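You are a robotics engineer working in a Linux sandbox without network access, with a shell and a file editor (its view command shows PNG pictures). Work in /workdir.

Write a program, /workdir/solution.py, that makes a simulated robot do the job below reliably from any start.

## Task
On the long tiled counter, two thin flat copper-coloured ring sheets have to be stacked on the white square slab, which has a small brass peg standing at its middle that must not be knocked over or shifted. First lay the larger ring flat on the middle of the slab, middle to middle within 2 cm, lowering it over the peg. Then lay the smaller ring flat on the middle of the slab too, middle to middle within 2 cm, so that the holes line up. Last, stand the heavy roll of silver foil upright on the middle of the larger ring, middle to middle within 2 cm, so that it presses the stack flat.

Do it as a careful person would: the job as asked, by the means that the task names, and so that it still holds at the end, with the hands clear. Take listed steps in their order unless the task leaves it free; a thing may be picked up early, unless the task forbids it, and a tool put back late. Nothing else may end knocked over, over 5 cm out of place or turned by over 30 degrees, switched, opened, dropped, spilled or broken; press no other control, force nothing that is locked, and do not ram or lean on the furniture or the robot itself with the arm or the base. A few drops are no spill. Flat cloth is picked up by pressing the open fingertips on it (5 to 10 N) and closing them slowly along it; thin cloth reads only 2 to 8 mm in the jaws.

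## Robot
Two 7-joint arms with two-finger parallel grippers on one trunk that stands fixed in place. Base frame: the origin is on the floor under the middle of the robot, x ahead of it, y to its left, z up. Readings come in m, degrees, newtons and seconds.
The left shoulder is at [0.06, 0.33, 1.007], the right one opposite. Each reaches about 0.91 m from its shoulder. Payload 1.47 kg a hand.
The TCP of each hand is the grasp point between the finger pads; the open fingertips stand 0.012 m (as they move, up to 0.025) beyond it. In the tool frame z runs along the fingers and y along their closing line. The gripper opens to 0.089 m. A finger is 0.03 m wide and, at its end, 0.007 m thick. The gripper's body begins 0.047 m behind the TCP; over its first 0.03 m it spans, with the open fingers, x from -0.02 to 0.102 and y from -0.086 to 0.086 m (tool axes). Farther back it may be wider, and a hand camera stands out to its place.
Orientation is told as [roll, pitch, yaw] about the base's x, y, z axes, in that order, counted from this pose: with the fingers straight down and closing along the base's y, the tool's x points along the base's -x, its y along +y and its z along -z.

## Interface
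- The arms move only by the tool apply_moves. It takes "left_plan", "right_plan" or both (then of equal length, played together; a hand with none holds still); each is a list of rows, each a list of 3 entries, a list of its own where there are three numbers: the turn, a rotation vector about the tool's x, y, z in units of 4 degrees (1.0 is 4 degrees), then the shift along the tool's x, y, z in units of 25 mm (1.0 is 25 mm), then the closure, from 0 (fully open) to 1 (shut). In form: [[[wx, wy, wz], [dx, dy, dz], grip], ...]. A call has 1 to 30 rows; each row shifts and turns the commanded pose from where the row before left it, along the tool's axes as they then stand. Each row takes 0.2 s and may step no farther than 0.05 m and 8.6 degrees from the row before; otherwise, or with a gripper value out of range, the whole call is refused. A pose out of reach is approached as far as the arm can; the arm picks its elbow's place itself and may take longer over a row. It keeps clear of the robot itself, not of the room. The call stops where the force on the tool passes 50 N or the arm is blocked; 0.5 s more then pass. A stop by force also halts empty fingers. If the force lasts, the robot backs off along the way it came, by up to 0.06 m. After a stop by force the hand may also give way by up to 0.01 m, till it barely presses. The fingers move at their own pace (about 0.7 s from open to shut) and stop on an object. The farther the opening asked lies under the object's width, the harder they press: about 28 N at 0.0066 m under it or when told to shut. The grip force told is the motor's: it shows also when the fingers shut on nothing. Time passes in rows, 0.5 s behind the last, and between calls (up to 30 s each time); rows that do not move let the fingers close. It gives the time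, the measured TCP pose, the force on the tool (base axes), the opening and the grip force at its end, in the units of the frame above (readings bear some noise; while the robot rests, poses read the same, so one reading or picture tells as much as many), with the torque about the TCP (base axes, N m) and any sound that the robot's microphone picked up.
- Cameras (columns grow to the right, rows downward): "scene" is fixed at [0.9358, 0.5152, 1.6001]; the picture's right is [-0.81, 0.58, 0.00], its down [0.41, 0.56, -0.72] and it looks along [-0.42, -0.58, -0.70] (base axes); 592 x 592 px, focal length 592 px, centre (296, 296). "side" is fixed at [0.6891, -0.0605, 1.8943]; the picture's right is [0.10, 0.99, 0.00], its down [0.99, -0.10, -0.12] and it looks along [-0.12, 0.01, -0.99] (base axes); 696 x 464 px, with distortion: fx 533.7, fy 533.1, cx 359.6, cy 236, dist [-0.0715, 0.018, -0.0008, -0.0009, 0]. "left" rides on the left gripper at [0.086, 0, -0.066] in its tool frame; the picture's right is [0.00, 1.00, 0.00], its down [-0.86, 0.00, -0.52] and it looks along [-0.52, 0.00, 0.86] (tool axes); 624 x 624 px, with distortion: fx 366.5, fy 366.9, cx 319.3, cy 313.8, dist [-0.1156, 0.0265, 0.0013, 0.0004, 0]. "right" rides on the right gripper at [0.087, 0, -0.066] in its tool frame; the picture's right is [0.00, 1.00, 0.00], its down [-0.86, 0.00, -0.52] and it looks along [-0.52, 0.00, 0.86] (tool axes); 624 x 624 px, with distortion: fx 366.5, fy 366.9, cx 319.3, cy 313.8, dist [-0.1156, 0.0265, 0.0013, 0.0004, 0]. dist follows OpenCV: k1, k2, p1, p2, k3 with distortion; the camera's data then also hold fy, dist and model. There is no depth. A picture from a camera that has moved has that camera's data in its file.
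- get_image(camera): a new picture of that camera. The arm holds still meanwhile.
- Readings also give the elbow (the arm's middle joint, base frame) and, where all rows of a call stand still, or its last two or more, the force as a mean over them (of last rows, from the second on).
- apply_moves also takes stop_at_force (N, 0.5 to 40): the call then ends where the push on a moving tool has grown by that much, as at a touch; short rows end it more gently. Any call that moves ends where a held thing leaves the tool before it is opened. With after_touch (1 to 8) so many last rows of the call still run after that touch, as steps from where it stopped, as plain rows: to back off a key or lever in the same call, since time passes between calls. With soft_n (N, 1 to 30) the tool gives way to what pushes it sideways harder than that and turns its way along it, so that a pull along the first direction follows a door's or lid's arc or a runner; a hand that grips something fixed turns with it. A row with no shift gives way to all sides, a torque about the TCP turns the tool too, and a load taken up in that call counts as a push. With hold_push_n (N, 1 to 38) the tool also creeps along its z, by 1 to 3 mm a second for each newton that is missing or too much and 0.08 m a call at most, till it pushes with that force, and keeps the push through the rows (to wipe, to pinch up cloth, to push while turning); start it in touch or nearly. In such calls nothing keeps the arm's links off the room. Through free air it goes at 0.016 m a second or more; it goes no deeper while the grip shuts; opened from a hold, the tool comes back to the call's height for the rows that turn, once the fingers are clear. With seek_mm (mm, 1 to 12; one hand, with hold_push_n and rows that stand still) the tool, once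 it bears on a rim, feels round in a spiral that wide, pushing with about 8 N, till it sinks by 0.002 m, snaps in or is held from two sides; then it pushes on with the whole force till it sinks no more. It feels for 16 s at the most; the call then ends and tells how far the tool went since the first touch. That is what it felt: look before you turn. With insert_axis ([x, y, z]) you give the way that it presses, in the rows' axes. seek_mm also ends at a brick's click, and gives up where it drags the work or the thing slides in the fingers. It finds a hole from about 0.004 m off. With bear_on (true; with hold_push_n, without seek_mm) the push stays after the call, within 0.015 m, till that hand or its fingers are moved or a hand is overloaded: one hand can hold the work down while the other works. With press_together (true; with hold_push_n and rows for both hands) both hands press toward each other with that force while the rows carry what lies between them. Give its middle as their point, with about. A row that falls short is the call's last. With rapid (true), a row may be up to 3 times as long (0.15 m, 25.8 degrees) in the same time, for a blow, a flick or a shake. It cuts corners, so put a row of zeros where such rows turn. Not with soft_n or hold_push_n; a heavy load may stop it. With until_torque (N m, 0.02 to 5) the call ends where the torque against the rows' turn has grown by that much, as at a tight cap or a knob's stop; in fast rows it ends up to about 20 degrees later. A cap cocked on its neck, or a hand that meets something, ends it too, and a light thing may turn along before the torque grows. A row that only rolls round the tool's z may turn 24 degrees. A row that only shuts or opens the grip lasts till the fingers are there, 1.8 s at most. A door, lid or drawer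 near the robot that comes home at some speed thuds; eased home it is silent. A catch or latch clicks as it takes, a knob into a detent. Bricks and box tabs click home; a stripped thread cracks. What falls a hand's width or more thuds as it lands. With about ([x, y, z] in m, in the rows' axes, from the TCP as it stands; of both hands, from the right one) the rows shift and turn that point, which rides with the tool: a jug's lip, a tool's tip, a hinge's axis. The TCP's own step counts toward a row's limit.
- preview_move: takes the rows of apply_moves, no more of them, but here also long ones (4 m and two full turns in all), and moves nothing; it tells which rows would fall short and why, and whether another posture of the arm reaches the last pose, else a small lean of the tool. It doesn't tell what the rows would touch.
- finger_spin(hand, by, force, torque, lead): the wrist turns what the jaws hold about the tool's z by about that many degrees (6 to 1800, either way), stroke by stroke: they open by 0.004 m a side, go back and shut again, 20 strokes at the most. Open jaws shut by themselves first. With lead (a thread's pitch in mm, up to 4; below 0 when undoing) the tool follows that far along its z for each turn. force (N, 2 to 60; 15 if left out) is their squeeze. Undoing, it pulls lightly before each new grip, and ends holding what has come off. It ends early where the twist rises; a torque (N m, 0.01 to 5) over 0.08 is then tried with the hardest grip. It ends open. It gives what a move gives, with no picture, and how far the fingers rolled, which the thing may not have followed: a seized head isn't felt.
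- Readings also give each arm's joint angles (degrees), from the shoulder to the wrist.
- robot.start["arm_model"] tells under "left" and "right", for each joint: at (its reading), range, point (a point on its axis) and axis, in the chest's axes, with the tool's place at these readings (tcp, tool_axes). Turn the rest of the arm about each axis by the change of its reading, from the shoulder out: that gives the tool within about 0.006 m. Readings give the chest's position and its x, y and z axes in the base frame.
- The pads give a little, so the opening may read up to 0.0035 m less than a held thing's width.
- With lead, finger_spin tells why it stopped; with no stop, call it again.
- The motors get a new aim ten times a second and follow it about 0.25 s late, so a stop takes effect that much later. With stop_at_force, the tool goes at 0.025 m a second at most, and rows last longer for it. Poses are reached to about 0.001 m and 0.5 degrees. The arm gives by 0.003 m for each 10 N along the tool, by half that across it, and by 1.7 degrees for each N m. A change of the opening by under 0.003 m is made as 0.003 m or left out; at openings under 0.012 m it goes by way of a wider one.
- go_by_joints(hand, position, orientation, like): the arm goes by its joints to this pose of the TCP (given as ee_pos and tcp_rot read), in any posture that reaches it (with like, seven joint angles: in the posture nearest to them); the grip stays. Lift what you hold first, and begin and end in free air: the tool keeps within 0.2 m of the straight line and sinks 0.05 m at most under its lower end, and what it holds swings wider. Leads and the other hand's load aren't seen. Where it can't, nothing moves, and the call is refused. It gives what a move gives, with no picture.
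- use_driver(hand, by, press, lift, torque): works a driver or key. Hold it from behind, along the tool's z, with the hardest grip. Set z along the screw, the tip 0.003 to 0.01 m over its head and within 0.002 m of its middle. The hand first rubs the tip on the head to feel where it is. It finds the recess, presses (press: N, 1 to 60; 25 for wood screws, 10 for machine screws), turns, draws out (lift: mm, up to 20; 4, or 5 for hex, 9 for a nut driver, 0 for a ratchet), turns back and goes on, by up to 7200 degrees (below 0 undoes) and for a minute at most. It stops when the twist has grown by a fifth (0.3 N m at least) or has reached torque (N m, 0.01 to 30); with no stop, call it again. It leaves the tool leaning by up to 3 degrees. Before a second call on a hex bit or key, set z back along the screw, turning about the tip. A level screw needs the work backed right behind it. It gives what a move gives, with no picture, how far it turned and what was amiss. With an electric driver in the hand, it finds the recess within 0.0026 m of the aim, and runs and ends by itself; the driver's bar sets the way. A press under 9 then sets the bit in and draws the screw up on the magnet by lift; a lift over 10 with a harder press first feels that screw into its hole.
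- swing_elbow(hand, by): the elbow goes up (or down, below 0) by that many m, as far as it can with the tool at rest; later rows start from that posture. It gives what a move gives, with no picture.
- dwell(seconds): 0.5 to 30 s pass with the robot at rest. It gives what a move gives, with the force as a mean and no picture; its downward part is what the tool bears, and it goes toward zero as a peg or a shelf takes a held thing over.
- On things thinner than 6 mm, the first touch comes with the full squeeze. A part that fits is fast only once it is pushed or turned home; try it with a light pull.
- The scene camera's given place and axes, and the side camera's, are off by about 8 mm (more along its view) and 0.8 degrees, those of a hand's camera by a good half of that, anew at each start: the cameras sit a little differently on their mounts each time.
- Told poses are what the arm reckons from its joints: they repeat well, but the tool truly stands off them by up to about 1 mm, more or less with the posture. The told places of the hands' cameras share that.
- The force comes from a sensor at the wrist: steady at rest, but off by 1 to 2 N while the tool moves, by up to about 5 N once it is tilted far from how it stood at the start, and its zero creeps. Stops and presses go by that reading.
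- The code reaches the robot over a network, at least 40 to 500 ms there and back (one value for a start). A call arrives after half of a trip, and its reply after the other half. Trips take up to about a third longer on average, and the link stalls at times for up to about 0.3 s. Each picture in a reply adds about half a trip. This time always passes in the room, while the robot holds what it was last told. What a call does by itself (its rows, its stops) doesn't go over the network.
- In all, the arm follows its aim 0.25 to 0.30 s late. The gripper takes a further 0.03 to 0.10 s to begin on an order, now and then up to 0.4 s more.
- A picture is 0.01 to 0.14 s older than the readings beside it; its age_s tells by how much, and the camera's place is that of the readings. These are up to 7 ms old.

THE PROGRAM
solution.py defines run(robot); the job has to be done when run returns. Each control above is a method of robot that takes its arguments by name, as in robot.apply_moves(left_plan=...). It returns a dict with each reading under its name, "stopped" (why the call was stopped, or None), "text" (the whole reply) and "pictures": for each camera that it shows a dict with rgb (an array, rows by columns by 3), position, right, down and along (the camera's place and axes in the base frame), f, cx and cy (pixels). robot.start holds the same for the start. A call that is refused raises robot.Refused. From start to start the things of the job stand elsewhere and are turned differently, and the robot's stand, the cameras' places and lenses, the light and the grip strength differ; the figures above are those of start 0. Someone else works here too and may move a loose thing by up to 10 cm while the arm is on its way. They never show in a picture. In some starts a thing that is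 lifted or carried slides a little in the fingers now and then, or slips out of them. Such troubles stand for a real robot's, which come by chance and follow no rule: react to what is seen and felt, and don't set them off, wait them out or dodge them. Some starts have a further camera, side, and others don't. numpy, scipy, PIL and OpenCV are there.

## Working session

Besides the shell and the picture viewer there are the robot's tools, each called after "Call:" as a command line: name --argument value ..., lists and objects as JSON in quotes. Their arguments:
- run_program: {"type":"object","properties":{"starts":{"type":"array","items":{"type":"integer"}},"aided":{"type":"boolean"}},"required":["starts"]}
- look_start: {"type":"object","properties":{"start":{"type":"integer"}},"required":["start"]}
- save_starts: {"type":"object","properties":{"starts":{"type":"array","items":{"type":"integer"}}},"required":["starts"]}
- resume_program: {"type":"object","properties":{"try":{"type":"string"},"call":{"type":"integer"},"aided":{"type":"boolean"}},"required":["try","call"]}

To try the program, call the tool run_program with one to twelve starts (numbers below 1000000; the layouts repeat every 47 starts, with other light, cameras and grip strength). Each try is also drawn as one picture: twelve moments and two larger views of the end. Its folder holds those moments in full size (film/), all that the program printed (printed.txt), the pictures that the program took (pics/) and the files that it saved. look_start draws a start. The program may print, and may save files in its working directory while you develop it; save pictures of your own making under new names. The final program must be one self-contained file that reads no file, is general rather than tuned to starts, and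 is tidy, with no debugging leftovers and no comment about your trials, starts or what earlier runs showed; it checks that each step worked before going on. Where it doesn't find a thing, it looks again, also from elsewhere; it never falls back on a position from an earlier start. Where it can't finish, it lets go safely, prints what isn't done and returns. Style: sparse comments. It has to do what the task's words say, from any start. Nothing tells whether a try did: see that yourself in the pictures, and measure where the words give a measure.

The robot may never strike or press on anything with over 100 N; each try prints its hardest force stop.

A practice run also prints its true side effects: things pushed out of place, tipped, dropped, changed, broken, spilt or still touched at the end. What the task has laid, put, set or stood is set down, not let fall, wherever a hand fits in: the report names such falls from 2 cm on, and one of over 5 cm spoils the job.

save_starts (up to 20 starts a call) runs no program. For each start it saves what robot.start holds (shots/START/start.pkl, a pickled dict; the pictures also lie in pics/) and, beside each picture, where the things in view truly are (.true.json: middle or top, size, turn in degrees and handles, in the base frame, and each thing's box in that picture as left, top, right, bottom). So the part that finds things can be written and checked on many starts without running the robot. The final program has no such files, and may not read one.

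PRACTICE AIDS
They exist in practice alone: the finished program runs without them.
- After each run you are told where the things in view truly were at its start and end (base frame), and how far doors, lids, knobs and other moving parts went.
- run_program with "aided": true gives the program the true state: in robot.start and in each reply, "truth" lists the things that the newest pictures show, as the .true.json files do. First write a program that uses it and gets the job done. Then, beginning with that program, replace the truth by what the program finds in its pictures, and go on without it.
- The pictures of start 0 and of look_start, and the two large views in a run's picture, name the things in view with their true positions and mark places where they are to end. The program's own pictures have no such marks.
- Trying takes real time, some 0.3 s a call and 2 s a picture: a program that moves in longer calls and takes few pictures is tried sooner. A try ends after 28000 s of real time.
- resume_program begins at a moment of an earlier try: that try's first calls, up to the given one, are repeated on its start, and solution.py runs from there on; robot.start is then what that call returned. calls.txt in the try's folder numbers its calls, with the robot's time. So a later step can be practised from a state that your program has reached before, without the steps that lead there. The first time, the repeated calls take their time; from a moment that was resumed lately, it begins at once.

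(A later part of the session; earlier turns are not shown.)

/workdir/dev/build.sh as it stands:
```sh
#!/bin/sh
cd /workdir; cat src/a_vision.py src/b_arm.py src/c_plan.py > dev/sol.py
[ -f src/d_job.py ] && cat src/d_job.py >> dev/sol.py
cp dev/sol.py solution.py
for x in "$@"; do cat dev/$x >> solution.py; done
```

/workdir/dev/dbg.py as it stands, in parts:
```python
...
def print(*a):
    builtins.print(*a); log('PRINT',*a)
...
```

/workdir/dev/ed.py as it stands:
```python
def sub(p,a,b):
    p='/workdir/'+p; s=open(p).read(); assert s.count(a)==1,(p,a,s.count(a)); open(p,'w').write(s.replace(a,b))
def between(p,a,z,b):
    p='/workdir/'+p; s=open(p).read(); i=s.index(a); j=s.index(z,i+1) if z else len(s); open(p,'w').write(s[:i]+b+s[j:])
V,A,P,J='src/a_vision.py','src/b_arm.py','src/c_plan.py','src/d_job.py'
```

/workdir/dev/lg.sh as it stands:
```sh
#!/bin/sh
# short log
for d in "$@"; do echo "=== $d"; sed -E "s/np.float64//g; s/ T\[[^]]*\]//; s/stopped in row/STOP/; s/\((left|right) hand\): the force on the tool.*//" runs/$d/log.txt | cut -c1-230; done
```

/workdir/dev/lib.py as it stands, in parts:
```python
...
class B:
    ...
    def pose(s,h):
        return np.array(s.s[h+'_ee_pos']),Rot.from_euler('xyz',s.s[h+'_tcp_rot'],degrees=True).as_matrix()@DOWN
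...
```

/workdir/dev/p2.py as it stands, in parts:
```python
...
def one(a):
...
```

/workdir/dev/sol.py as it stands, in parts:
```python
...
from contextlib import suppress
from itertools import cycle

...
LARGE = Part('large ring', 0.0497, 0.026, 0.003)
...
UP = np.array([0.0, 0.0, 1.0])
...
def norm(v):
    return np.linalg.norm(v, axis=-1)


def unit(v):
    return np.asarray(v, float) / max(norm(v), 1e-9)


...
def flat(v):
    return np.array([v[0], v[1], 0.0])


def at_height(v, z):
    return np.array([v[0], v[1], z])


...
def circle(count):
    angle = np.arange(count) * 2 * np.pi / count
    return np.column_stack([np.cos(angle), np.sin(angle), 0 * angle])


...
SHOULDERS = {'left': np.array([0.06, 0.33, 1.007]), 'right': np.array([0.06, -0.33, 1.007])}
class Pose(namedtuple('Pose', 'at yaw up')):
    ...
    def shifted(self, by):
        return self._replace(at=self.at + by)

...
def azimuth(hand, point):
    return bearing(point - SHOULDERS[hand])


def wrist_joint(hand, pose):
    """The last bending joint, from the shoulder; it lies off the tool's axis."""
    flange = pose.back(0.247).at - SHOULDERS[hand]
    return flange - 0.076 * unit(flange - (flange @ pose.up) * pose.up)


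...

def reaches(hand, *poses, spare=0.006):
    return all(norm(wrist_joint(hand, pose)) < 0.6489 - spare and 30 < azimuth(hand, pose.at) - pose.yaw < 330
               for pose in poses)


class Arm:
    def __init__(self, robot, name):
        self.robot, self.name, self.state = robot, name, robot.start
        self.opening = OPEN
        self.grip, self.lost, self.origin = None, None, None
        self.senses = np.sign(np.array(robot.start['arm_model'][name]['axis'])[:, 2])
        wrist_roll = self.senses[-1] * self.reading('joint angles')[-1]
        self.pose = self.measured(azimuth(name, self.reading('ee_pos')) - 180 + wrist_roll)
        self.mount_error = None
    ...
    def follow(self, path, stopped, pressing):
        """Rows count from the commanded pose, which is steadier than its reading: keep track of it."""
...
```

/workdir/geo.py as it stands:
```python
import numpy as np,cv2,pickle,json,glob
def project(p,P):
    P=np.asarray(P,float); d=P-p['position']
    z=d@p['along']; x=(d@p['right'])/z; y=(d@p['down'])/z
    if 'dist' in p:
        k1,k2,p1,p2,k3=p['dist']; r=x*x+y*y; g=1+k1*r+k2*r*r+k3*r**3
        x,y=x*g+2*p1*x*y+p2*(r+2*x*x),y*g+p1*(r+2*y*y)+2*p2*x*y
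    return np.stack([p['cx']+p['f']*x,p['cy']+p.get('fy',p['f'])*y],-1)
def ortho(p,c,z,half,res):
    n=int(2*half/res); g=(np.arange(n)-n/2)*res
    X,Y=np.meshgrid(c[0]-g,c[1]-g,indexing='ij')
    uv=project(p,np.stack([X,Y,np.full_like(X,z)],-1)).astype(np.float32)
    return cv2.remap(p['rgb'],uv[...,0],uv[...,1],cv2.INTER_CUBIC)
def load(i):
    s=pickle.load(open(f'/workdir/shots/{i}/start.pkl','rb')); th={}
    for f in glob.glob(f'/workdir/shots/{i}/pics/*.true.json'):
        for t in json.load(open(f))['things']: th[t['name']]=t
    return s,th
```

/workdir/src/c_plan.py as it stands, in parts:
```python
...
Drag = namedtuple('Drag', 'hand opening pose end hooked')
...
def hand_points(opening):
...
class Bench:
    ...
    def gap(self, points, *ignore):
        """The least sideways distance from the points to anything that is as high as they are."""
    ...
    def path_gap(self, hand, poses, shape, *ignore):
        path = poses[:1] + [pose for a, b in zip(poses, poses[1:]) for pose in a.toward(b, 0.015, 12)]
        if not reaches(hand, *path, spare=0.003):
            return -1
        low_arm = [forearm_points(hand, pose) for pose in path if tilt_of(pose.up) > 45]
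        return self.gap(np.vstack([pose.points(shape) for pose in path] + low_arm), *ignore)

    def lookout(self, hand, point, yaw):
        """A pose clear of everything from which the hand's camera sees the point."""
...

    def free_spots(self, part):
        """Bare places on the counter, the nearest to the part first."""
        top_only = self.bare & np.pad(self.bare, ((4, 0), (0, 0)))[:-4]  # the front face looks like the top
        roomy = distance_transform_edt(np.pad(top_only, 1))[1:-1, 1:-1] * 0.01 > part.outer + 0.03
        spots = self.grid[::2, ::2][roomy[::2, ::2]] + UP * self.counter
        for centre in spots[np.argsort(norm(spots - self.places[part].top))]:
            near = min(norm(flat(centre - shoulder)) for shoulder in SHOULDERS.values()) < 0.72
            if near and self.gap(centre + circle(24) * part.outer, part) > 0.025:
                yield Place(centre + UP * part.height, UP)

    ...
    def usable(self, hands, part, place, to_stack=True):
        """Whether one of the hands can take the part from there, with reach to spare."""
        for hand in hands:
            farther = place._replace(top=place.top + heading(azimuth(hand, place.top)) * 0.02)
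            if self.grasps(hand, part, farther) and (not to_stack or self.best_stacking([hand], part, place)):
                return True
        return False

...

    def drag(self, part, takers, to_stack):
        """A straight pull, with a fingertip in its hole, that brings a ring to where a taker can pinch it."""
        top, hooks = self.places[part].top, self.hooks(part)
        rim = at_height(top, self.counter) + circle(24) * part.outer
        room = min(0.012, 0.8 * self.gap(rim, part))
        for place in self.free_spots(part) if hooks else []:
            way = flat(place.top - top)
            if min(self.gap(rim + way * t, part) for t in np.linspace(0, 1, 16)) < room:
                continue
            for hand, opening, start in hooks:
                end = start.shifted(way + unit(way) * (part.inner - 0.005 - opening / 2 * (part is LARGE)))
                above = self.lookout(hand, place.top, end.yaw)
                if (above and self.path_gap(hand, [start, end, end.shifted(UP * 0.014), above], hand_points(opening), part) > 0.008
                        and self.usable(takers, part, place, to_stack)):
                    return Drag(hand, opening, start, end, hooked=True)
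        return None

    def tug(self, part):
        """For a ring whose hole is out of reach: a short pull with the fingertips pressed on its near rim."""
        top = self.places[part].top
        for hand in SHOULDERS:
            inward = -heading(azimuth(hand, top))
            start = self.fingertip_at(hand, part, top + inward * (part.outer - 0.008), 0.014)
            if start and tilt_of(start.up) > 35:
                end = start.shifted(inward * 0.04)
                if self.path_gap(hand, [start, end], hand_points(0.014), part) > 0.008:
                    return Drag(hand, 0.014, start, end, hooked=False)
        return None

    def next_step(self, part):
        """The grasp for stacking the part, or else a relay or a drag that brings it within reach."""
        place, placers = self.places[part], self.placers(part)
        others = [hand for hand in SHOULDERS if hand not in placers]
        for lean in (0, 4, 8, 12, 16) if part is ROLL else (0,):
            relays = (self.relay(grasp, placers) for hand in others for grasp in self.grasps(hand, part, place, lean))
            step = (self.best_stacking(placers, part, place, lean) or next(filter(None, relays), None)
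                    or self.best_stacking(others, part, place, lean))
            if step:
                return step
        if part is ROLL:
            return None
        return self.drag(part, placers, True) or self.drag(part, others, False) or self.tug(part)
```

```bash
cd /workdir/dev; python3 - <<'E'
from ed import *
between(A,"def reaches(","class Arm:",'''def reach_left(hand, pose):
    return 0.6489 - norm(wrist_joint(hand, pose))


def reaches(hand, *poses, spare=0.006):
    return all(reach_left(hand, pose) > spare and 30 < azimuth(hand, pose.at) - pose.yaw < 330 for pose in poses)


''')
sub(P,"        if not reaches(hand, *path, spare=0.003):","        if not reaches(hand, *path, spare=min(0.003, reach_left(hand, poses[0]) - 0.001)):")
sub(P,"def free_spots(self, part):","def free_spots(self, part, reach=0.72):")
sub(P,"SHOULDERS.values()) < 0.72","SHOULDERS.values()) < reach")
between(P,"    def drag(","    def tug(",'''    def pulls(self, part, places):
        """The straight pulls, with a fingertip in a ring's hole, that bring it to any of the places."""
        top, hooks = self.places[part].top, self.hooks(part)
        rim = at_height(top, self.counter) + circle(24) * part.outer
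        room = min(0.012, 0.8 * self.gap(rim, part))
        for place in places if hooks else []:
            way = flat(place.top - top)
            if min(self.gap(rim + way * t, part) for t in np.linspace(0, 1, 16)) < room:
                continue
            for hand, opening, start in hooks:
                end = start.shifted(way + unit(way) * (part.inner - 0.005 - opening / 2 * (part is LARGE)))
                poses = [start, end, end.shifted(UP * 0.014), self.lookout(hand, place.top, end.yaw)]
                if poses[-1] and self.path_gap(hand, poses, hand_points(opening), part) > 0.008:
                    yield place, Drag(hand, opening, start, end, hooked=True)
                    break

    def drag(self, part, takers, to_stack):
        pulls = self.pulls(part, self.free_spots(part))
        return next((pull for place, pull in pulls if self.usable(takers, part, place, to_stack)), None)

    def sidestep(self, part):
        """A first pull round something, to where a straight one can follow."""
        then = copy(self)
        for place, pull in islice(self.pulls(part, self.free_spots(part, 0.86)), 0, 40, 4):
            then.places = {**self.places, part: place}
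            if norm(place.top - self.places[part].top) > 0.04 and then.drag(part, SHOULDERS, False):
                return pull
        return None

''')
sub(P,"        return self.drag(part, placers, True) or self.drag(part, others, False) or self.tug(part)",
"        return self.drag(part, placers, True) or self.drag(part, others, False) or self.sidestep(part) or self.tug(part)")
sub(V,"from itertools import cycle","from copy import copy\nfrom itertools import cycle, islice")
E
cd ..; sh dev/build.sh dbg.py; cat > /tmp/t2.py <<'E'
import sys; sys.path[:0]=['/workdir','/workdir/dev']
from p2 import *
for a in((9,1),(33,3),(11,4),(37,0),(27,5),(39,4)): print(one(a))
E
python3 /tmp/t2.py; nohup python3 dev/p2.py 'range(12,60)' > /tmp/p2b.txt 2>&1 &
```

```text
 9/1 | L: l lean0 looks1 | S: relayr l lean0 looks1 | F: l lean0 looks1  1s
33/3 | L: l lean14 looks1 | S: dragr dragr r lean23 looks1 | F: r lean18 looks1  4s
11/4 | L: l lean2 looks1 | S: dragr dragr r lean0 looks1 | F: r lean0 looks1  2s
37/0 | L: l lean0 looks1 | S: l lean0 looks1 | F: l lean0 looks1  1s
27/5 | L: l lean0 looks1 | S: relayr l lean0 looks1 | F: relayr l lean0 looks1  2s
39/4 | L: l lean0 looks1 | S: dragr l lean0 looks3 | F: l lean0 looks1  2s
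```

Call:
run_program --starts '[75,80,47,63,49,58,53,57,59,65,77,85]' --aided true

```text
start 75: the program ran to its end; ended at 311 s after 151 calls; force stops 0; side effects: none; picture: runs/033_start75/film.png
truly, at the start (base frame, m): large bath ring middle [0.929, 0.304, 0.891], turned 147.0 degrees; ointment slab middle [0.781, 0.1, 0.896], turned -90.0 degrees; small bath ring middle [0.824, -0.087, 0.891], turned 147.0 degrees; foil roll middle [0.628, -0.282, 0.922], turned 64.0 degrees; brass weight middle [0.781, 0.1, 0.912], turned -180.0 degrees
truly, at the end (base frame, m): large bath ring middle [0.772, 0.101, 0.903], turned 138.0 degrees; ointment slab middle [0.781, 0.1, 0.896], turned -90.0 degrees; small bath ring middle [0.78, 0.1, 0.906], turned -156.0 degrees; foil roll middle [0.781, 0.101, 0.94], turned 85.0 degrees; brass weight middle [0.781, 0.1, 0.912], turned -180.0 degrees
small ring: it slipped out of the fingers
Both rings and the roll are stacked over the peg.

start 80: the program ran to its end; ended at 198 s after 97 calls; force stops 0; side effects: none; picture: runs/033_start80/film.png
truly, at the start (base frame, m): large bath ring middle [0.561, 0.095, 0.891], turned 123.0 degrees; ointment slab middle [0.789, 0.0, 0.896], turned -90.0 degrees; small bath ring middle [0.914, -0.254, 0.891], turned 121.0 degrees; foil roll middle [0.695, -0.257, 0.922], turned -60.0 degrees; brass weight middle [0.789, 0.0, 0.912], turned 180.0 degrees
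truly, at the end (base frame, m): large bath ring middle [0.782, -0.004, 0.903], turned 119.0 degrees; ointment slab middle [0.789, 0.0, 0.896], turned -90.0 degrees; small bath ring middle [0.789, 0.0, 0.906], turned 173.0 degrees; foil roll middle [0.79, -0.001, 0.94], turned -53.0 degrees; brass weight middle [0.789, 0.0, 0.912], turned 180.0 degrees
Both rings and the roll are stacked over the peg.

start 47: the program ran to its end; ended at 279 s after 133 calls; force stops 0; side effects: none; picture: runs/033_start47/film.png
truly, at the start (base frame, m): large bath ring middle [0.556, 0.162, 0.891], turned -67.0 degrees; ointment slab middle [0.776, 0.05, 0.896], turned -90.0 degrees; small bath ring middle [0.798, -0.204, 0.891], turned -97.0 degrees; foil roll middle [0.604, -0.216, 0.922], turned -43.0 degrees; brass weight middle [0.776, 0.05, 0.912], turned 180.0 degrees
truly, at the end (base frame, m): large bath ring middle [0.768, 0.05, 0.903], turned -59.0 degrees; ointment slab middle [0.776, 0.05, 0.896], turned -90.0 degrees; small bath ring middle [0.775, 0.051, 0.906], turned -135.0 degrees; foil roll middle [0.775, 0.049, 0.94], turned -18.0 degrees; brass weight middle [0.776, 0.05, 0.912], turned 180.0 degrees
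Both rings and the roll are stacked over the peg.

start 63: the program ran to its end; ended at 242 s after 115 calls; force stops 0; side effects: none; picture: runs/033_start63/film.png
truly, at the start (base frame, m): large bath ring middle [0.564, 0.267, 0.891], turned -38.0 degrees; ointment slab middle [0.764, 0.05, 0.896], turned -90.0 degrees; small bath ring middle [0.73, -0.186, 0.891], turned 143.0 degrees; foil roll middle [0.57, -0.181, 0.922], turned 87.0 degrees; brass weight middle [0.764, 0.05, 0.912], turned 180.0 degrees
truly, at the end (base frame, m): large bath ring middle [0.757, 0.051, 0.903], turned -43.0 degrees; ointment slab middle [0.764, 0.05, 0.896], turned -90.0 degrees; small bath ring middle [0.761, 0.05, 0.906], turned 101.0 degrees; foil roll middle [0.763, 0.05, 0.94], turned 101.0 degrees; brass weight middle [0.764, 0.05, 0.912], turned 180.0 degrees
Both rings and the roll are stacked over the peg.

start 49: the program ran to its end; ended at 202 s after 92 calls; force stops 0; side effects: none; picture: runs/033_start49/film.png
truly, at the start (base frame, m): large bath ring middle [0.685, 0.282, 0.891], turned -76.0 degrees; ointment slab middle [0.68, 0.061, 0.896], turned -90.0 degrees; small bath ring middle [0.773, -0.108, 0.891], turned -115.0 degrees; foil roll middle [0.694, -0.258, 0.922], turned -21.0 degrees; brass weight middle [0.68, 0.061, 0.912], turned 180.0 degrees
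truly, at the end (base frame, m): large bath ring middle [0.672, 0.061, 0.903], turned -80.0 degrees; ointment slab middle [0.68, 0.061, 0.896], turned -90.0 degrees; small bath ring middle [0.679, 0.06, 0.906], turned 6.0 degrees; foil roll middle [0.68, 0.058, 0.94], turned -5.0 degrees; brass weight middle [0.68, 0.061, 0.912], turned 180.0 degrees
Both rings and the roll are stacked over the peg.

start 58: the program ran to its end; ended at 180 s after 93 calls; force stops 0; side effects: none; picture: runs/033_start58/film.png
truly, at the start (base frame, m): large bath ring middle [0.704, 0.194, 0.891], turned -86.0 degrees; ointment slab middle [0.68, -0.081, 0.896], turned -90.0 degrees; small bath ring middle [0.766, -0.249, 0.891], turned -45.0 degrees; foil roll middle [0.694, -0.394, 0.922], turned -158.0 degrees; brass weight middle [0.68, -0.081, 0.912], turned 180.0 degrees
truly, at the end (base frame, m): large bath ring middle [0.671, -0.078, 0.903], turned -99.0 degrees; ointment slab middle [0.68, -0.081, 0.896], turned -90.0 degrees; small bath ring middle [0.68, -0.082, 0.906], turned -4.0 degrees; foil roll middle [0.68, -0.081, 0.94], turned -148.0 degrees; brass weight middle [0.68, -0.081, 0.912], turned 180.0 degrees
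Both rings and the roll are stacked over the peg.

start 53: the program ran to its end; ended at 158 s after 91 calls; force stops 0; side effects: none; picture: runs/033_start53/film.png
truly, at the start (base frame, m): large bath ring middle [0.647, 0.398, 0.891], turned -33.0 degrees; ointment slab middle [0.68, 0.172, 0.896], turned -90.0 degrees; small bath ring middle [0.739, -0.002, 0.891], turned -4.0 degrees; foil roll middle [0.526, -0.143, 0.922], turned 115.0 degrees; brass weight middle [0.68, 0.172, 0.912], turned 180.0 degrees
truly, at the end (base frame, m): large bath ring middle [0.672, 0.172, 0.903], turned -39.0 degrees; ointment slab middle [0.68, 0.172, 0.896], turned -90.0 degrees; small bath ring middle [0.68, 0.172, 0.906], turned 104.0 degrees; foil roll middle [0.68, 0.171, 0.94], turned 130.0 degrees; brass weight middle [0.68, 0.172, 0.912], turned 180.0 degrees
Both rings and the roll are stacked over the peg.

start 57: the program ran to its end; ended at 173 s after 90 calls; force stops 0; side effects: none; picture: runs/033_start57/film.png
truly, at the start (base frame, m): large bath ring middle [0.466, 0.169, 0.891], turned -63.0 degrees; ointment slab middle [0.68, 0.021, 0.896], turned -90.0 degrees; small bath ring middle [0.692, -0.202, 0.891], turned 7.0 degrees; foil roll middle [0.511, -0.263, 0.922], turned 118.0 degrees; brass weight middle [0.68, 0.021, 0.912], turned 180.0 degrees
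truly, at the end (base frame, m): large bath ring middle [0.675, 0.016, 0.903], turned -82.0 degrees; ointment slab middle [0.68, 0.021, 0.896], turned -90.0 degrees; small bath ring middle [0.679, 0.02, 0.906], turned 34.0 degrees; foil roll middle [0.682, 0.02, 0.94], turned 129.0 degrees; brass weight middle [0.68, 0.021, 0.912], turned 180.0 degrees
large ring: it has been moved
Both rings and the roll are stacked over the peg.

start 59: the program ran to its end; ended at 170 s after 91 calls; force stops 0; side effects: none; picture: runs/033_start59/film.png
truly, at the start (base frame, m): large bath ring middle [0.82, 0.182, 0.891], turned -117.0 degrees; ointment slab middle [0.68, -0.06, 0.896], turned -90.0 degrees; small bath ring middle [0.728, -0.305, 0.891], turned 162.0 degrees; foil roll middle [0.524, -0.297, 0.922], turned 98.0 degrees; brass weight middle [0.68, -0.06, 0.912], turned 180.0 degrees
truly, at the end (base frame, m): large bath ring middle [0.673, -0.057, 0.903], turned -135.0 degrees; ointment slab middle [0.68, -0.06, 0.896], turned -90.0 degrees; small bath ring middle [0.68, -0.06, 0.906], turned -119.0 degrees; foil roll middle [0.681, -0.062, 0.94], turned 87.0 degrees; brass weight middle [0.68, -0.06, 0.912], turned 180.0 degrees
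Both rings and the roll are stacked over the peg.

start 65: the program ran to its end; ended at 217 s after 126 calls; force stops 0; side effects: none; picture: runs/033_start65/film.png
truly, at the start (base frame, m): large bath ring middle [0.882, 0.424, 0.891], turned -140.0 degrees; ointment slab middle [0.73, 0.188, 0.896], turned -90.0 degrees; small bath ring middle [0.71, -0.002, 0.891], turned 180.0 degrees; foil roll middle [0.507, -0.112, 0.922], turned 71.0 degrees; brass weight middle [0.73, 0.188, 0.912], turned 180.0 degrees
truly, at the end (base frame, m): large bath ring middle [0.724, 0.192, 0.903], turned -172.0 degrees; ointment slab middle [0.73, 0.188, 0.896], turned -90.0 degrees; small bath ring middle [0.73, 0.187, 0.906], turned -72.0 degrees; foil roll middle [0.729, 0.186, 0.94], turned 71.0 degrees; brass weight middle [0.73, 0.188, 0.912], turned 180.0 degrees
large ring: it has been moved
foil roll: cannot see how it lies in the fingers
Both rings and the roll are stacked over the peg.

start 77: the program ran to its end; ended at 276 s after 131 calls; force stops 0; side effects: none; picture: runs/033_start77/film.png
truly, at the start (base frame, m): large bath ring middle [0.835, 0.34, 0.891], turned -124.0 degrees; ointment slab middle [0.68, 0.1, 0.896], turned -90.0 degrees; small bath ring middle [0.75, -0.115, 0.891], turned 111.0 degrees; foil roll middle [0.484, -0.284, 0.922], turned 129.0 degrees; brass weight middle [0.68, 0.1, 0.912], turned 180.0 degrees
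truly, at the end (base frame, m): large bath ring middle [0.674, 0.103, 0.903], turned -167.0 degrees; ointment slab middle [0.68, 0.1, 0.896], turned -90.0 degrees; small bath ring middle [0.68, 0.1, 0.906], turned -163.0 degrees; foil roll middle [0.681, 0.099, 0.94], turned 139.0 degrees; brass weight middle [0.68, 0.1, 0.912], turned 180.0 degrees
large ring: it has been moved
Both rings and the roll are stacked over the peg.

start 85: the program ran to its end; ended at 215 s after 117 calls; force stops 0; side effects: none; picture: runs/033_start85/film.png
truly, at the start (base frame, m): large bath ring middle [0.727, 0.161, 0.891], turned 31.0 degrees; ointment slab middle [0.68, -0.117, 0.896], turned -90.0 degrees; small bath ring middle [0.634, -0.286, 0.891], turned -36.0 degrees; foil roll middle [0.465, -0.275, 0.922], turned 73.0 degrees; brass weight middle [0.68, -0.117, 0.912], turned 180.0 degrees
truly, at the end (base frame, m): large bath ring middle [0.673, -0.116, 0.903], turned -20.0 degrees; ointment slab middle [0.68, -0.117, 0.896], turned -90.0 degrees; small bath ring middle [0.68, -0.117, 0.906], turned 31.0 degrees; foil roll middle [0.68, -0.119, 0.94], turned 51.0 degrees; brass weight middle [0.68, -0.117, 0.912], turned 180.0 degrees
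large ring: it slipped out of the fingers
small ring: it has been moved
foil roll: it has sagged in the fingers
Both rings and the roll are stacked over the peg.
```

```bash
cd /workdir; wc -l /tmp/p2b.txt; grep -E "^(DEAD|LOOP|EXC)|noway|norelay|looks4" /tmp/p2b.txt | cut -c1-200 | head -30; sh dev/lg.sh 033_start65 | grep -B12 -A14 "cannot see how" | cut -c1-190
```

```text
678 /tmp/p2b.txt
DEAD 33/13 | L: r lean15 looks1 | S: NONE [ 0.995 -0.29   0.893][ 0.7  -0.26  0.96] 1s
39/19 | L: dragl dragl l lean0 looks1 | S: relayr l lean0 looks4 | F: relayr l lean0 looks1  4s
   #85 t148.2 l n1 g p[493.8, -128.2, 1040.8] r[0.1, -0.1, -134.8] F[0.2, -0.1, -0.1] w0.0564 0.0 j64,38 
   #86 t151.6 l n14 g8 p[484.8, -90.9, 987.5] r[0.1, -0.2, -134.8] F[0.2, 0.0, 0.1] w0.0564 0.1 j71,29 
   #87 pic 18 left 
measure foil roll ([507.4, -113.1, 956.0], (0.0), 'err [0.4, -1.1, 1.5]')
   #88 t152.6 l n1 g p[484.9, -91.0, 987.7] r[0.1, -0.1, -134.8] F[0.1, 0.0, 0.3] w0.0564 0.1 j71,29 
   #89 t155.6 l n12 g6 p[485.6, -91.2, 942.4] r[0.1, -0.1, -134.8] F[0.4, 0.0, 0.2] w0.0564 0.0 j71,30 
   #90 t157.9 l n6 g p[485.8, -91.2, 942.5] r[0.1, -0.1, -134.7] F[-0.8, 0.5, 1.0] w0.0352 16.5 j71,30 
   #91 t159.3 l n1 g p[485.8, -91.2, 942.5] r[0.1, -0.1, -134.6] F[1.1, -1.2, 0.0] w0.0348 27.4 j71,30 
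   #92 t160.7 l n4 g p[485.2, -90.2, 983.5] r[-0.4, -0.1, -134.7] F[0.0, 0.0, -9.3] w0.0348 27.1 j70,29 
   #93 t162.9 l n7 g5 p[499.1, -72.2, 985.5] r[0.4, 0.0, -134.6] F[0.2, 0.1, -0.1] w0.036 0.0 j69,28 STOP 4 
   #94 pic 19 left {'foil ': ([0.519, -0.086, 0.922], 0)}
held [0.0, 32.0, -13.0] [-0. -0. -1.] err [2.8, -8.6, 44.2]
PRINT foil roll: cannot see how it lies in the fingers
   #95 t164.1 l n2 g5 p[498.6, -72.2, 984.1] r[0.2, 0.0, -134.6] F[0.1, 0.2, 0.0] w0.0248 0.0 j69,28 
   #96 t166.3 l n8 g p[498.4, -71.8, 1029.8] r[0.2, 0.0, -134.6] F[0.0, 0.1, 0.0] w0.0248 0.1 j68,28 
STEP foil roll ('Grasp', 'left', [503.8, -66.9, 943.0], -148, 0, '') 0.3s
   #97 t167.6 l n2 g p[504.5, -104.9, 1040.3] r[0.0, -0.1, -147.7] F[-0.4, 0.0, 0.5] w0.0888 0.0 j63,35 
   #98 pic 20 left 
measure foil roll ([518.7, -87.1, 956.0], (0.0), 'err [-0.3, -1.1, 1.5]')
STEP foil roll ('Grasp', 'left', [495.0, -65.6, 943.0], -132, 0, '') 0.3s
   #99 t169.1 l n2 g p[506.2, -102.2, 1040.3] r[0.0, 0.0, -132.2] F[0.0, -0.1, 0.0] w0.0568 0.1 j64,35 
   #100 t172.5 l n14 g8 p[494.9, -66.3, 987.2] r[0.0, -0.1, -132.4] F[0.0, 0.0, 0.0] w0.0568 0.0 j69,26 
   #101 pic 21 left 
measure foil roll ([518.9, -87.5, 956.0], (0.0), 'err [-0.1, -1.5, 1.5]')
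   #102 t173.6 l n1 g p[495.0, -66.1, 986.8] r[0.0, 0.0, -132.4] F[0.2, 0.0, 0.0] w0.0568 0.0 j68,26 
   #103 t174.4 l n1 g p[495.3, -66.0, 988.2] r[0.0, 0.0, -132.4] F[0.0, 0.0, 0.0] w0.0568 0.1 j68,26 
   #104 t177.4 l n12 g6 p[495.3, -66.9, 942.0] r[0.0, 0.0, -132.4] F[0.0, 0.0, 0.3] w0.0568 0.1 j70,28 
```

Call:
run_program --starts '[95,97,98,99,101,102,103,107,109,114,115,117]' --aided true

```text
start 95: the program ran to its end; ended at 184 s after 91 calls; force stops 0; side effects: none; picture: runs/034_start95/film.png
truly, at the start (base frame, m): large bath ring middle [0.603, 0.183, 0.891], turned -42.0 degrees; ointment slab middle [0.68, -0.091, 0.896], turned -90.0 degrees; small bath ring middle [0.766, -0.289, 0.891], turned 11.0 degrees; foil roll middle [0.52, -0.315, 0.922], turned 119.0 degrees; brass weight middle [0.68, -0.091, 0.912], turned 180.0 degrees
truly, at the end (base frame, m): large bath ring middle [0.673, -0.089, 0.903], turned -49.0 degrees; ointment slab middle [0.68, -0.091, 0.896], turned -90.0 degrees; small bath ring middle [0.68, -0.091, 0.906], turned 89.0 degrees; foil roll middle [0.681, -0.091, 0.94], turned 106.0 degrees; brass weight middle [0.68, -0.091, 0.912], turned 180.0 degrees
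Both rings and the roll are stacked over the peg.

start 97: the program ran to its end; ended at 157 s after 91 calls; force stops 0; side effects: none; picture: runs/034_start97/film.png
truly, at the start (base frame, m): large bath ring middle [0.695, 0.379, 0.891], turned -28.0 degrees; ointment slab middle [0.68, 0.163, 0.896], turned -90.0 degrees; small bath ring middle [0.724, -0.096, 0.891], turned 76.0 degrees; foil roll middle [0.463, -0.181, 0.922], turned 13.0 degrees; brass weight middle [0.68, 0.163, 0.912], turned 180.0 degrees
truly, at the end (base frame, m): large bath ring middle [0.671, 0.165, 0.903], turned -48.0 degrees; ointment slab middle [0.68, 0.163, 0.896], turned -90.0 degrees; small bath ring middle [0.68, 0.162, 0.906], turned 173.0 degrees; foil roll middle [0.681, 0.16, 0.94], turned 34.0 degrees; brass weight middle [0.68, 0.163, 0.912], turned 180.0 degrees
Both rings and the roll are stacked over the peg.

start 98: the program ran to its end; ended at 217 s after 107 calls; force stops 0; side effects: none; picture: runs/034_start98/film.png
truly, at the start (base frame, m): large bath ring middle [0.584, 0.33, 0.891], turned 57.0 degrees; ointment slab middle [0.73, 0.126, 0.896], turned -90.0 degrees; small bath ring middle [0.542, -0.101, 0.891], turned 77.0 degrees; foil roll middle [0.597, -0.238, 0.922], turned 155.0 degrees; brass weight middle [0.73, 0.126, 0.912], turned 180.0 degrees
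truly, at the end (base frame, m): large bath ring middle [0.722, 0.126, 0.903], turned 55.0 degrees; ointment slab middle [0.73, 0.126, 0.896], turned -90.0 degrees; small bath ring middle [0.729, 0.126, 0.906], turned 82.0 degrees; foil roll middle [0.73, 0.125, 0.94], turned -179.0 degrees; brass weight middle [0.73, 0.126, 0.912], turned 180.0 degrees
foil roll: it has sagged in the fingers
foil roll: it has sagged in the fingers
Both rings and the roll are stacked over the peg.

start 99: the program ran to its end; ended at 315 s after 173 calls; force stops 0; side effects: bath ring small doesn't lie flat; picture: runs/034_start99/film.png
truly, at the start (base frame, m): large bath ring middle [0.563, 0.321, 0.891], turned -5.0 degrees; ointment slab middle [0.73, 0.119, 0.896], turned -90.0 degrees; small bath ring middle [0.724, -0.148, 0.891], turned 119.0 degrees; foil roll middle [0.527, -0.308, 0.922], turned -132.0 degrees; brass weight middle [0.73, 0.119, 0.912], turned 180.0 degrees
truly, at the end (base frame, m): large bath ring middle [0.722, 0.121, 0.903], turned 15.0 degrees; ointment slab middle [0.73, 0.119, 0.896], turned -90.0 degrees; small bath ring middle [0.708, 0.125, 0.918], turned 105.0 degrees; foil roll middle [0.527, -0.308, 0.922], turned -132.0 degrees
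large ring: it has been moved
large ring: it slipped out of the fingers
large ring: it slipped out of the fingers
small ring: it slipped out of the fingers
small ring: it slipped out of the fingers
small ring: it slipped out of the fingers
small ring: cannot find the small ring
small ring: cannot find the small ring
small ring: cannot find the small ring
Not stacked: small ring, foil roll

start 101: the program ran to its end; ended at 190 s after 110 calls; force stops 0; side effects: none; picture: runs/034_start101/film.png
truly, at the start (base frame, m): large bath ring middle [0.483, 0.113, 0.891], turned 103.0 degrees; ointment slab middle [0.68, -0.074, 0.896], turned -90.0 degrees; small bath ring middle [0.637, -0.328, 0.891], turned -46.0 degrees; foil roll middle [0.623, -0.45, 0.922], turned -8.0 degrees; brass weight middle [0.68, -0.074, 0.912], turned 180.0 degrees
truly, at the end (base frame, m): large bath ring middle [0.674, -0.079, 0.903], turned 92.0 degrees; ointment slab middle [0.68, -0.074, 0.896], turned -90.0 degrees; small bath ring middle [0.679, -0.075, 0.906], turned -36.0 degrees; foil roll middle [0.68, -0.075, 0.94], turned -5.0 degrees; brass weight middle [0.68, -0.074, 0.912], turned 180.0 degrees
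small ring: it slipped out of the fingers
small ring: it slipped out of the fingers
Both rings and the roll are stacked over the peg.

start 102: the program ran to its end; ended at 316 s after 172 calls; force stops 0; side effects: none; picture: runs/034_start102/film.png
truly, at the start (base frame, m): large bath ring middle [0.595, 0.336, 0.891], turned -21.0 degrees; ointment slab middle [0.68, 0.148, 0.896], turned -90.0 degrees; small bath ring middle [0.64, -0.157, 0.891], turned 46.0 degrees; foil roll middle [0.466, -0.11, 0.922], turned -4.0 degrees; brass weight middle [0.68, 0.148, 0.912], turned 180.0 degrees
truly, at the end (base frame, m): large bath ring middle [0.672, 0.148, 0.903], turned -23.0 degrees; ointment slab middle [0.68, 0.148, 0.896], turned -90.0 degrees; small bath ring middle [0.68, 0.147, 0.906], turned -6.0 degrees; foil roll middle [0.681, 0.145, 0.94], turned 9.0 degrees; brass weight middle [0.68, 0.148, 0.912], turned 180.0 degrees
small ring: it slipped out of the fingers
small ring: it slipped out of the fingers
small ring: it slipped out of the fingers
small ring: it slipped out of the fingers
foil roll: it has sagged in the fingers
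Both rings and the roll are stacked over the peg.

start 103: the program ran to its end; ended at 176 s after 87 calls; force stops 0; side effects: none; picture: runs/034_start103/film.png
truly, at the start (base frame, m): large bath ring middle [0.555, 0.401, 0.891], turned 136.0 degrees; ointment slab middle [0.68, 0.202, 0.896], turned -90.0 degrees; small bath ring middle [0.699, 0.006, 0.891], turned 26.0 degrees; foil roll middle [0.488, -0.006, 0.922], turned -136.0 degrees; brass weight middle [0.68, 0.202, 0.912], turned -180.0 degrees
truly, at the end (base frame, m): large bath ring middle [0.672, 0.2, 0.903], turned 132.0 degrees; ointment slab middle [0.68, 0.202, 0.896], turned -90.0 degrees; small bath ring middle [0.681, 0.201, 0.906], turned 116.0 degrees; foil roll middle [0.68, 0.2, 0.94], turned -128.0 degrees; brass weight middle [0.68, 0.202, 0.912], turned -180.0 degrees
Both rings and the roll are stacked over the peg.

start 107: the program ran to its end; ended at 247 s after 141 calls; force stops 0; side effects: none; picture: runs/034_start107/film.png
truly, at the start (base frame, m): large bath ring middle [0.807, 0.401, 0.891], turned 47.0 degrees; ointment slab middle [0.68, 0.213, 0.896], turned -90.0 degrees; small bath ring middle [0.651, -0.06, 0.891], turned 158.0 degrees; foil roll middle [0.478, -0.212, 0.922], turned 176.0 degrees; brass weight middle [0.68, 0.213, 0.912], turned 180.0 degrees
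truly, at the end (base frame, m): large bath ring middle [0.675, 0.218, 0.903], turned -33.0 degrees; ointment slab middle [0.68, 0.213, 0.896], turned -90.0 degrees; small bath ring middle [0.681, 0.212, 0.906], turned -117.0 degrees; foil roll middle [0.68, 0.212, 0.94], turned -158.0 degrees; brass weight middle [0.68, 0.213, 0.912], turned 180.0 degrees
large ring: it slipped out of the fingers
foil roll: it has sagged in the fingers
Both rings and the roll are stacked over the peg.

start 109: the program ran to its end; ended at 238 s after 125 calls; force stops 0; side effects: none; picture: runs/034_start109/film.png
truly, at the start (base frame, m): large bath ring middle [0.757, 0.338, 0.891], turned -153.0 degrees; ointment slab middle [0.68, 0.147, 0.896], turned -90.0 degrees; small bath ring middle [0.705, -0.14, 0.891], turned 133.0 degrees; foil roll middle [0.485, -0.111, 0.922], turned 17.0 degrees; brass weight middle [0.68, 0.147, 0.912], turned 180.0 degrees
truly, at the end (base frame, m): large bath ring middle [0.676, 0.145, 0.903], turned 171.0 degrees; ointment slab middle [0.68, 0.147, 0.896], turned -90.0 degrees; small bath ring middle [0.68, 0.145, 0.906], turned 170.0 degrees; foil roll middle [0.681, 0.145, 0.94], turned 49.0 degrees; brass weight middle [0.68, 0.147, 0.912], turned 180.0 degrees
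large ring: it slipped out of the fingers
small ring: it slipped out of the fingers
small ring: it slipped out of the fingers
Both rings and the roll are stacked over the peg.

start 114: the program ran to its end; ended at 189 s after 111 calls; force stops 0; side effects: none; picture: runs/034_start114/film.png
truly, at the start (base frame, m): large bath ring middle [0.61, 0.499, 0.891], turned 144.0 degrees; ointment slab middle [0.68, 0.198, 0.896], turned -90.0 degrees; small bath ring middle [0.66, 0.008, 0.891], turned 180.0 degrees; foil roll middle [0.535, -0.056, 0.922], turned -107.0 degrees; brass weight middle [0.68, 0.198, 0.912], turned 180.0 degrees
truly, at the end (base frame, m): large bath ring middle [0.672, 0.197, 0.903], turned 138.0 degrees; ointment slab middle [0.68, 0.198, 0.896], turned -90.0 degrees; small bath ring middle [0.68, 0.199, 0.906], turned -103.0 degrees; foil roll middle [0.681, 0.199, 0.94], turned -79.0 degrees; brass weight middle [0.68, 0.198, 0.912], turned 180.0 degrees
large ring: it has been moved
foil roll: it slipped out of the fingers
foil roll: it has sagged in the fingers
Both rings and the roll are stacked over the peg.

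start 115: the program ran to its end; ended at 198 s after 102 calls; force stops 0; side effects: none; picture: runs/034_start115/film.png
truly, at the start (base frame, m): large bath ring middle [0.481, 0.414, 0.891], turned 122.0 degrees; ointment slab middle [0.68, 0.192, 0.896], turned -90.0 degrees; small bath ring middle [0.66, 0.002, 0.891], turned 180.0 degrees; foil roll middle [0.653, -0.145, 0.922], turned -101.0 degrees; brass weight middle [0.68, 0.192, 0.912], turned 180.0 degrees
truly, at the end (base frame, m): large bath ring middle [0.672, 0.188, 0.903], turned 129.0 degrees; ointment slab middle [0.68, 0.192, 0.896], turned -90.0 degrees; small bath ring middle [0.68, 0.191, 0.906], turned -46.0 degrees; foil roll middle [0.681, 0.191, 0.94], turned -68.0 degrees; brass weight middle [0.68, 0.192, 0.912], turned 180.0 degrees
small ring: it has been moved
Both rings and the roll are stacked over the peg.

start 117: the program ran to its end; ended at 158 s after 80 calls; force stops 0; side effects: none; picture: runs/034_start117/film.png
truly, at the start (base frame, m): large bath ring middle [0.6, 0.182, 0.891], turned 165.0 degrees; ointment slab middle [0.68, -0.084, 0.896], turned -90.0 degrees; small bath ring middle [0.668, -0.299, 0.891], turned 71.0 degrees; foil roll middle [0.515, -0.346, 0.922], turned 136.0 degrees; brass weight middle [0.68, -0.084, 0.912], turned 180.0 degrees
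truly, at the end (base frame, m): large bath ring middle [0.672, -0.081, 0.903], turned 157.0 degrees; ointment slab middle [0.68, -0.084, 0.896], turned -90.0 degrees; small bath ring middle [0.68, -0.084, 0.906], turned 134.0 degrees; foil roll middle [0.68, -0.085, 0.94], turned 131.0 degrees; brass weight middle [0.68, -0.084, 0.912], turned 180.0 degrees
Both rings and the roll are stacked over the peg.
```

```bash
cd /workdir; sh dev/lg.sh 034_start99 | grep -A400 "STACKED large" | grep -vE "^   #.* g p|UNTW" | cut -c1-180 | head -75; ls runs/034_start99/*.pkl | wc -l; cat dev/mp.py
```

```text
STACKED large ring [-8.6, 1.4, -18.0]
STEP small ring ('Relay', 'right', [722.3, -147.7, 904.4], -165, 0, [600.0, -80.0, 904.4]) 0.2s
   #66 pic 11 right 
measure small ring ([721.5, -147.4, 894.0], (0.0), 'err [-2.5, 0.6, 1.5]')
STEP small ring ('Relay', 'right', [721.5, -147.4, 906.8], -165, 0, [600.0, -80.0, 906.8]) 0.2s
   #68 t121.8 r n20 g8 p[722.2, -147.3, 919.8] r[0.1, 0.0, -164.5] F[0.2, 0.2, 0.1] w0.0789 0.2 j8,52 
   #69 pic 12 right 
measure small ring ([721.8, -147.2, 893.8], (0.0), 'err [-2.2, 0.8, 1.3]')
   #71 pic 13 scene 
   #72 t125.9 r n9 g3 p[722.0, -147.2, 906.3] r[0.0, 0.0, -164.5] F[-0.1, -0.2, 0.6] w0.0792 0.2 j7,52 STOP 9 
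   #76 t134.8 r n13 g5 p[623.0, -92.7, 930.9] r[-0.1, -0.1, -169.1] F[-0.1, -0.2, 0.2] w0.0563 0.1 j8,31 STOP 11 (right hand): the held thing left the tool; the commanded pose is n
PRINT small ring: it slipped out of the fingers
STEP small ring ('Relay', 'right', [622.9, -92.6, 906.8], -157, 0, [600.0, -80.0, 906.8]) 0.2s
   #80 pic 14 right {'small': ([0.636, -0.1, 0.891], 0)}
measure small ring ([633.6, -99.5, 893.9], (0.0), 'err [-2.4, 0.5, 1.4]')
STEP small ring ('Relay', 'right', [633.6, -99.5, 906.7], -158, 0, [600.0, -80.0, 906.7]) 0.2s
   #82 t145.6 r n20 g8 p[633.4, -99.8, 919.3] r[0.0, -0.1, -158.1] F[0.0, -0.1, 0.0] w0.0789 0.1 j8,33 
   #83 pic 15 right 
measure small ring ([634.4, -99.2, 893.6], (0.0), 'err [-1.6, 0.8, 1.1]')
   #86 pic 16 scene 
   #87 t150.6 r n9 g3 p[634.6, -98.8, 906.1] r[0.0, -0.1, -158.1] F[-0.1, 0.0, 0.9] w0.0789 0.3 j8,34 STOP 9 
   #91 t156.5 r n5 g5 p[599.4, -79.9, 931.1] r[-0.3, 0.0, -155.3] F[0.2, -0.2, -0.6] w0.0716 19.7 j8,27 
   #92 t160.1 r n18 g3 p[600.6, -80.3, 908.7] r[-0.2, -0.1, -155.3] F[0.3, -0.1, 0.6] w0.0716 19.5 j8,28 STOP 15 
lower True -0.3 lean 0
STEP small ring ('Grasp', 'left', [600.0, -80.0, 906.7], -217, 0, '') 0.1s
   #98 pic 17 left {'small': ([0.601, -0.08, 0.891], 0)}
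measure small ring ([602.1, -81.3, 891.9], (0.0), 'err [1.1, -1.3, -0.6]')
STEP small ring ('Grasp', 'left', [602.1, -81.3, 904.6], -217, 0, '') 0.1s
   #100 t180.0 l n20 g8 p[602.8, -81.4, 919.0] r[0.0, 0.0, 142.8] F[-0.1, 0.0, 0.1] w0.0789 0.2 j22,52 
   #101 pic 18 left 
measure small ring ([601.4, -80.4, 891.0], (0.0), 'err [0.4, -0.4, -1.5]')
   #103 pic 19 scene 
   #104 t184.3 l n9 g3 p[602.6, -79.9, 904.3] r[0.0, 0.0, 142.7] F[0.0, 0.3, 1.0] w0.0789 0.2 j21,52 STOP 9 
PRINT small ring: it slipped out of the fingers
STEP small ring ('Grasp', 'left', [601.4, -80.4, 904.6], -157, 0, '') 0.1s
   #112 pic 20 left {'small': ([0.602, -0.079, 0.891], 0)}
measure small ring ([602.9, -78.6, 892.0], (0.0), 'err [0.9, 0.4, -0.5]')
STEP small ring ('Grasp', 'left', [602.9, -78.6, 904.7], -172, 0, '') 0.1s
   #114 t200.2 l n20 g8 p[603.3, -78.6, 917.9] r[0.1, -0.2, -172.0] F[-0.1, 0.1, 0.1] w0.0789 0.1 j24,50 
   #115 pic 21 left 
measure small ring ([601.9, -79.3, 891.3], (0.0), 'err [-0.1, -0.3, -1.2]')
   #117 pic 22 scene 
   #118 t204.4 l n9 g3 p[602.4, -79.2, 904.3] r[0.1, -0.2, -171.9] F[0.0, -0.2, 0.7] w0.0789 0.1 j24,50 STOP 9 
   #122 t217.4 l n20 g5 p[672.8, 125.4, 931.4] r[0.8, 2.9, 172.4] F[0.1, -0.5, -0.8] w0.0664 18.1 j1,37 
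   #124 pic 23 left {'small': ([0.672, 0.126, 0.931], 3)}
held [-1.0, -0.1, 16.5] [-0. -0. -1.] err [0.9, -0.2, -1.4]
peg True [730.5, 118.3, 922.0] err [0.5, -0.7, -0.5]
PRINT small ring: it slipped out of the fingers
STEP small ring None 0.1s
   #130 pic 24 left {'small': ([0.708, 0.125, 0.918], 19)}
measure small ring None
   #132 pic 25 scene 
   #133 pic 26 side 
   #135 pic 27 left 
   #137 pic 28 left 
   #140 pic 29 right 
   #142 pic 30 right 
PRINT small ring: cannot find the small ring
STEP small ring None 0.1s
   #145 pic 31 left 
measure small ring None
   #147 pic 32 scene 
   #148 pic 33 side 
   #150 pic 34 left 
   #152 pic 35 left 
   #155 pic 36 right 
   #157 pic 37 right 
PRINT small ring: cannot find the small ring
STEP small ring None 0.1s
   #160 pic 38 left 
measure small ring None
   #162 pic 39 scene 
   #163 pic 40 side 
   #165 pic 41 left 
   #167 pic 42 left 
45
import sys,pickle,glob,cv2,numpy as np
fs=[f for a in sys.argv[3:] for f in sorted(glob.glob(a))]; cols=int(sys.argv[1]); sz=int(sys.argv[2]); ims=[]
for f in fs:
    im=pickle.load(open(f,'rb'))[0]['rgb'][...,::-1] if f.endswith('pkl') else cv2.imread(f)
    k=sz/max(im.shape[:2]); im=cv2.resize(im,None,fx=k,fy=k,interpolation=cv2.INTER_AREA)
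    o=np.zeros((sz,sz,3),np.uint8); o[:im.shape[0],:im.shape[1]]=im[:sz,:sz]
    cv2.putText(o,f.split('/')[-1][:-4],(5,15),0,0.5,(0,0,255),1); ims.append(o)
while len(ims)%cols: ims.append(np.zeros_like(ims[0]))
cv2.imwrite('/tmp/m.png',np.vstack([np.hstack(ims[i:i+cols]) for i in range(0,len(ims),cols)]))
```

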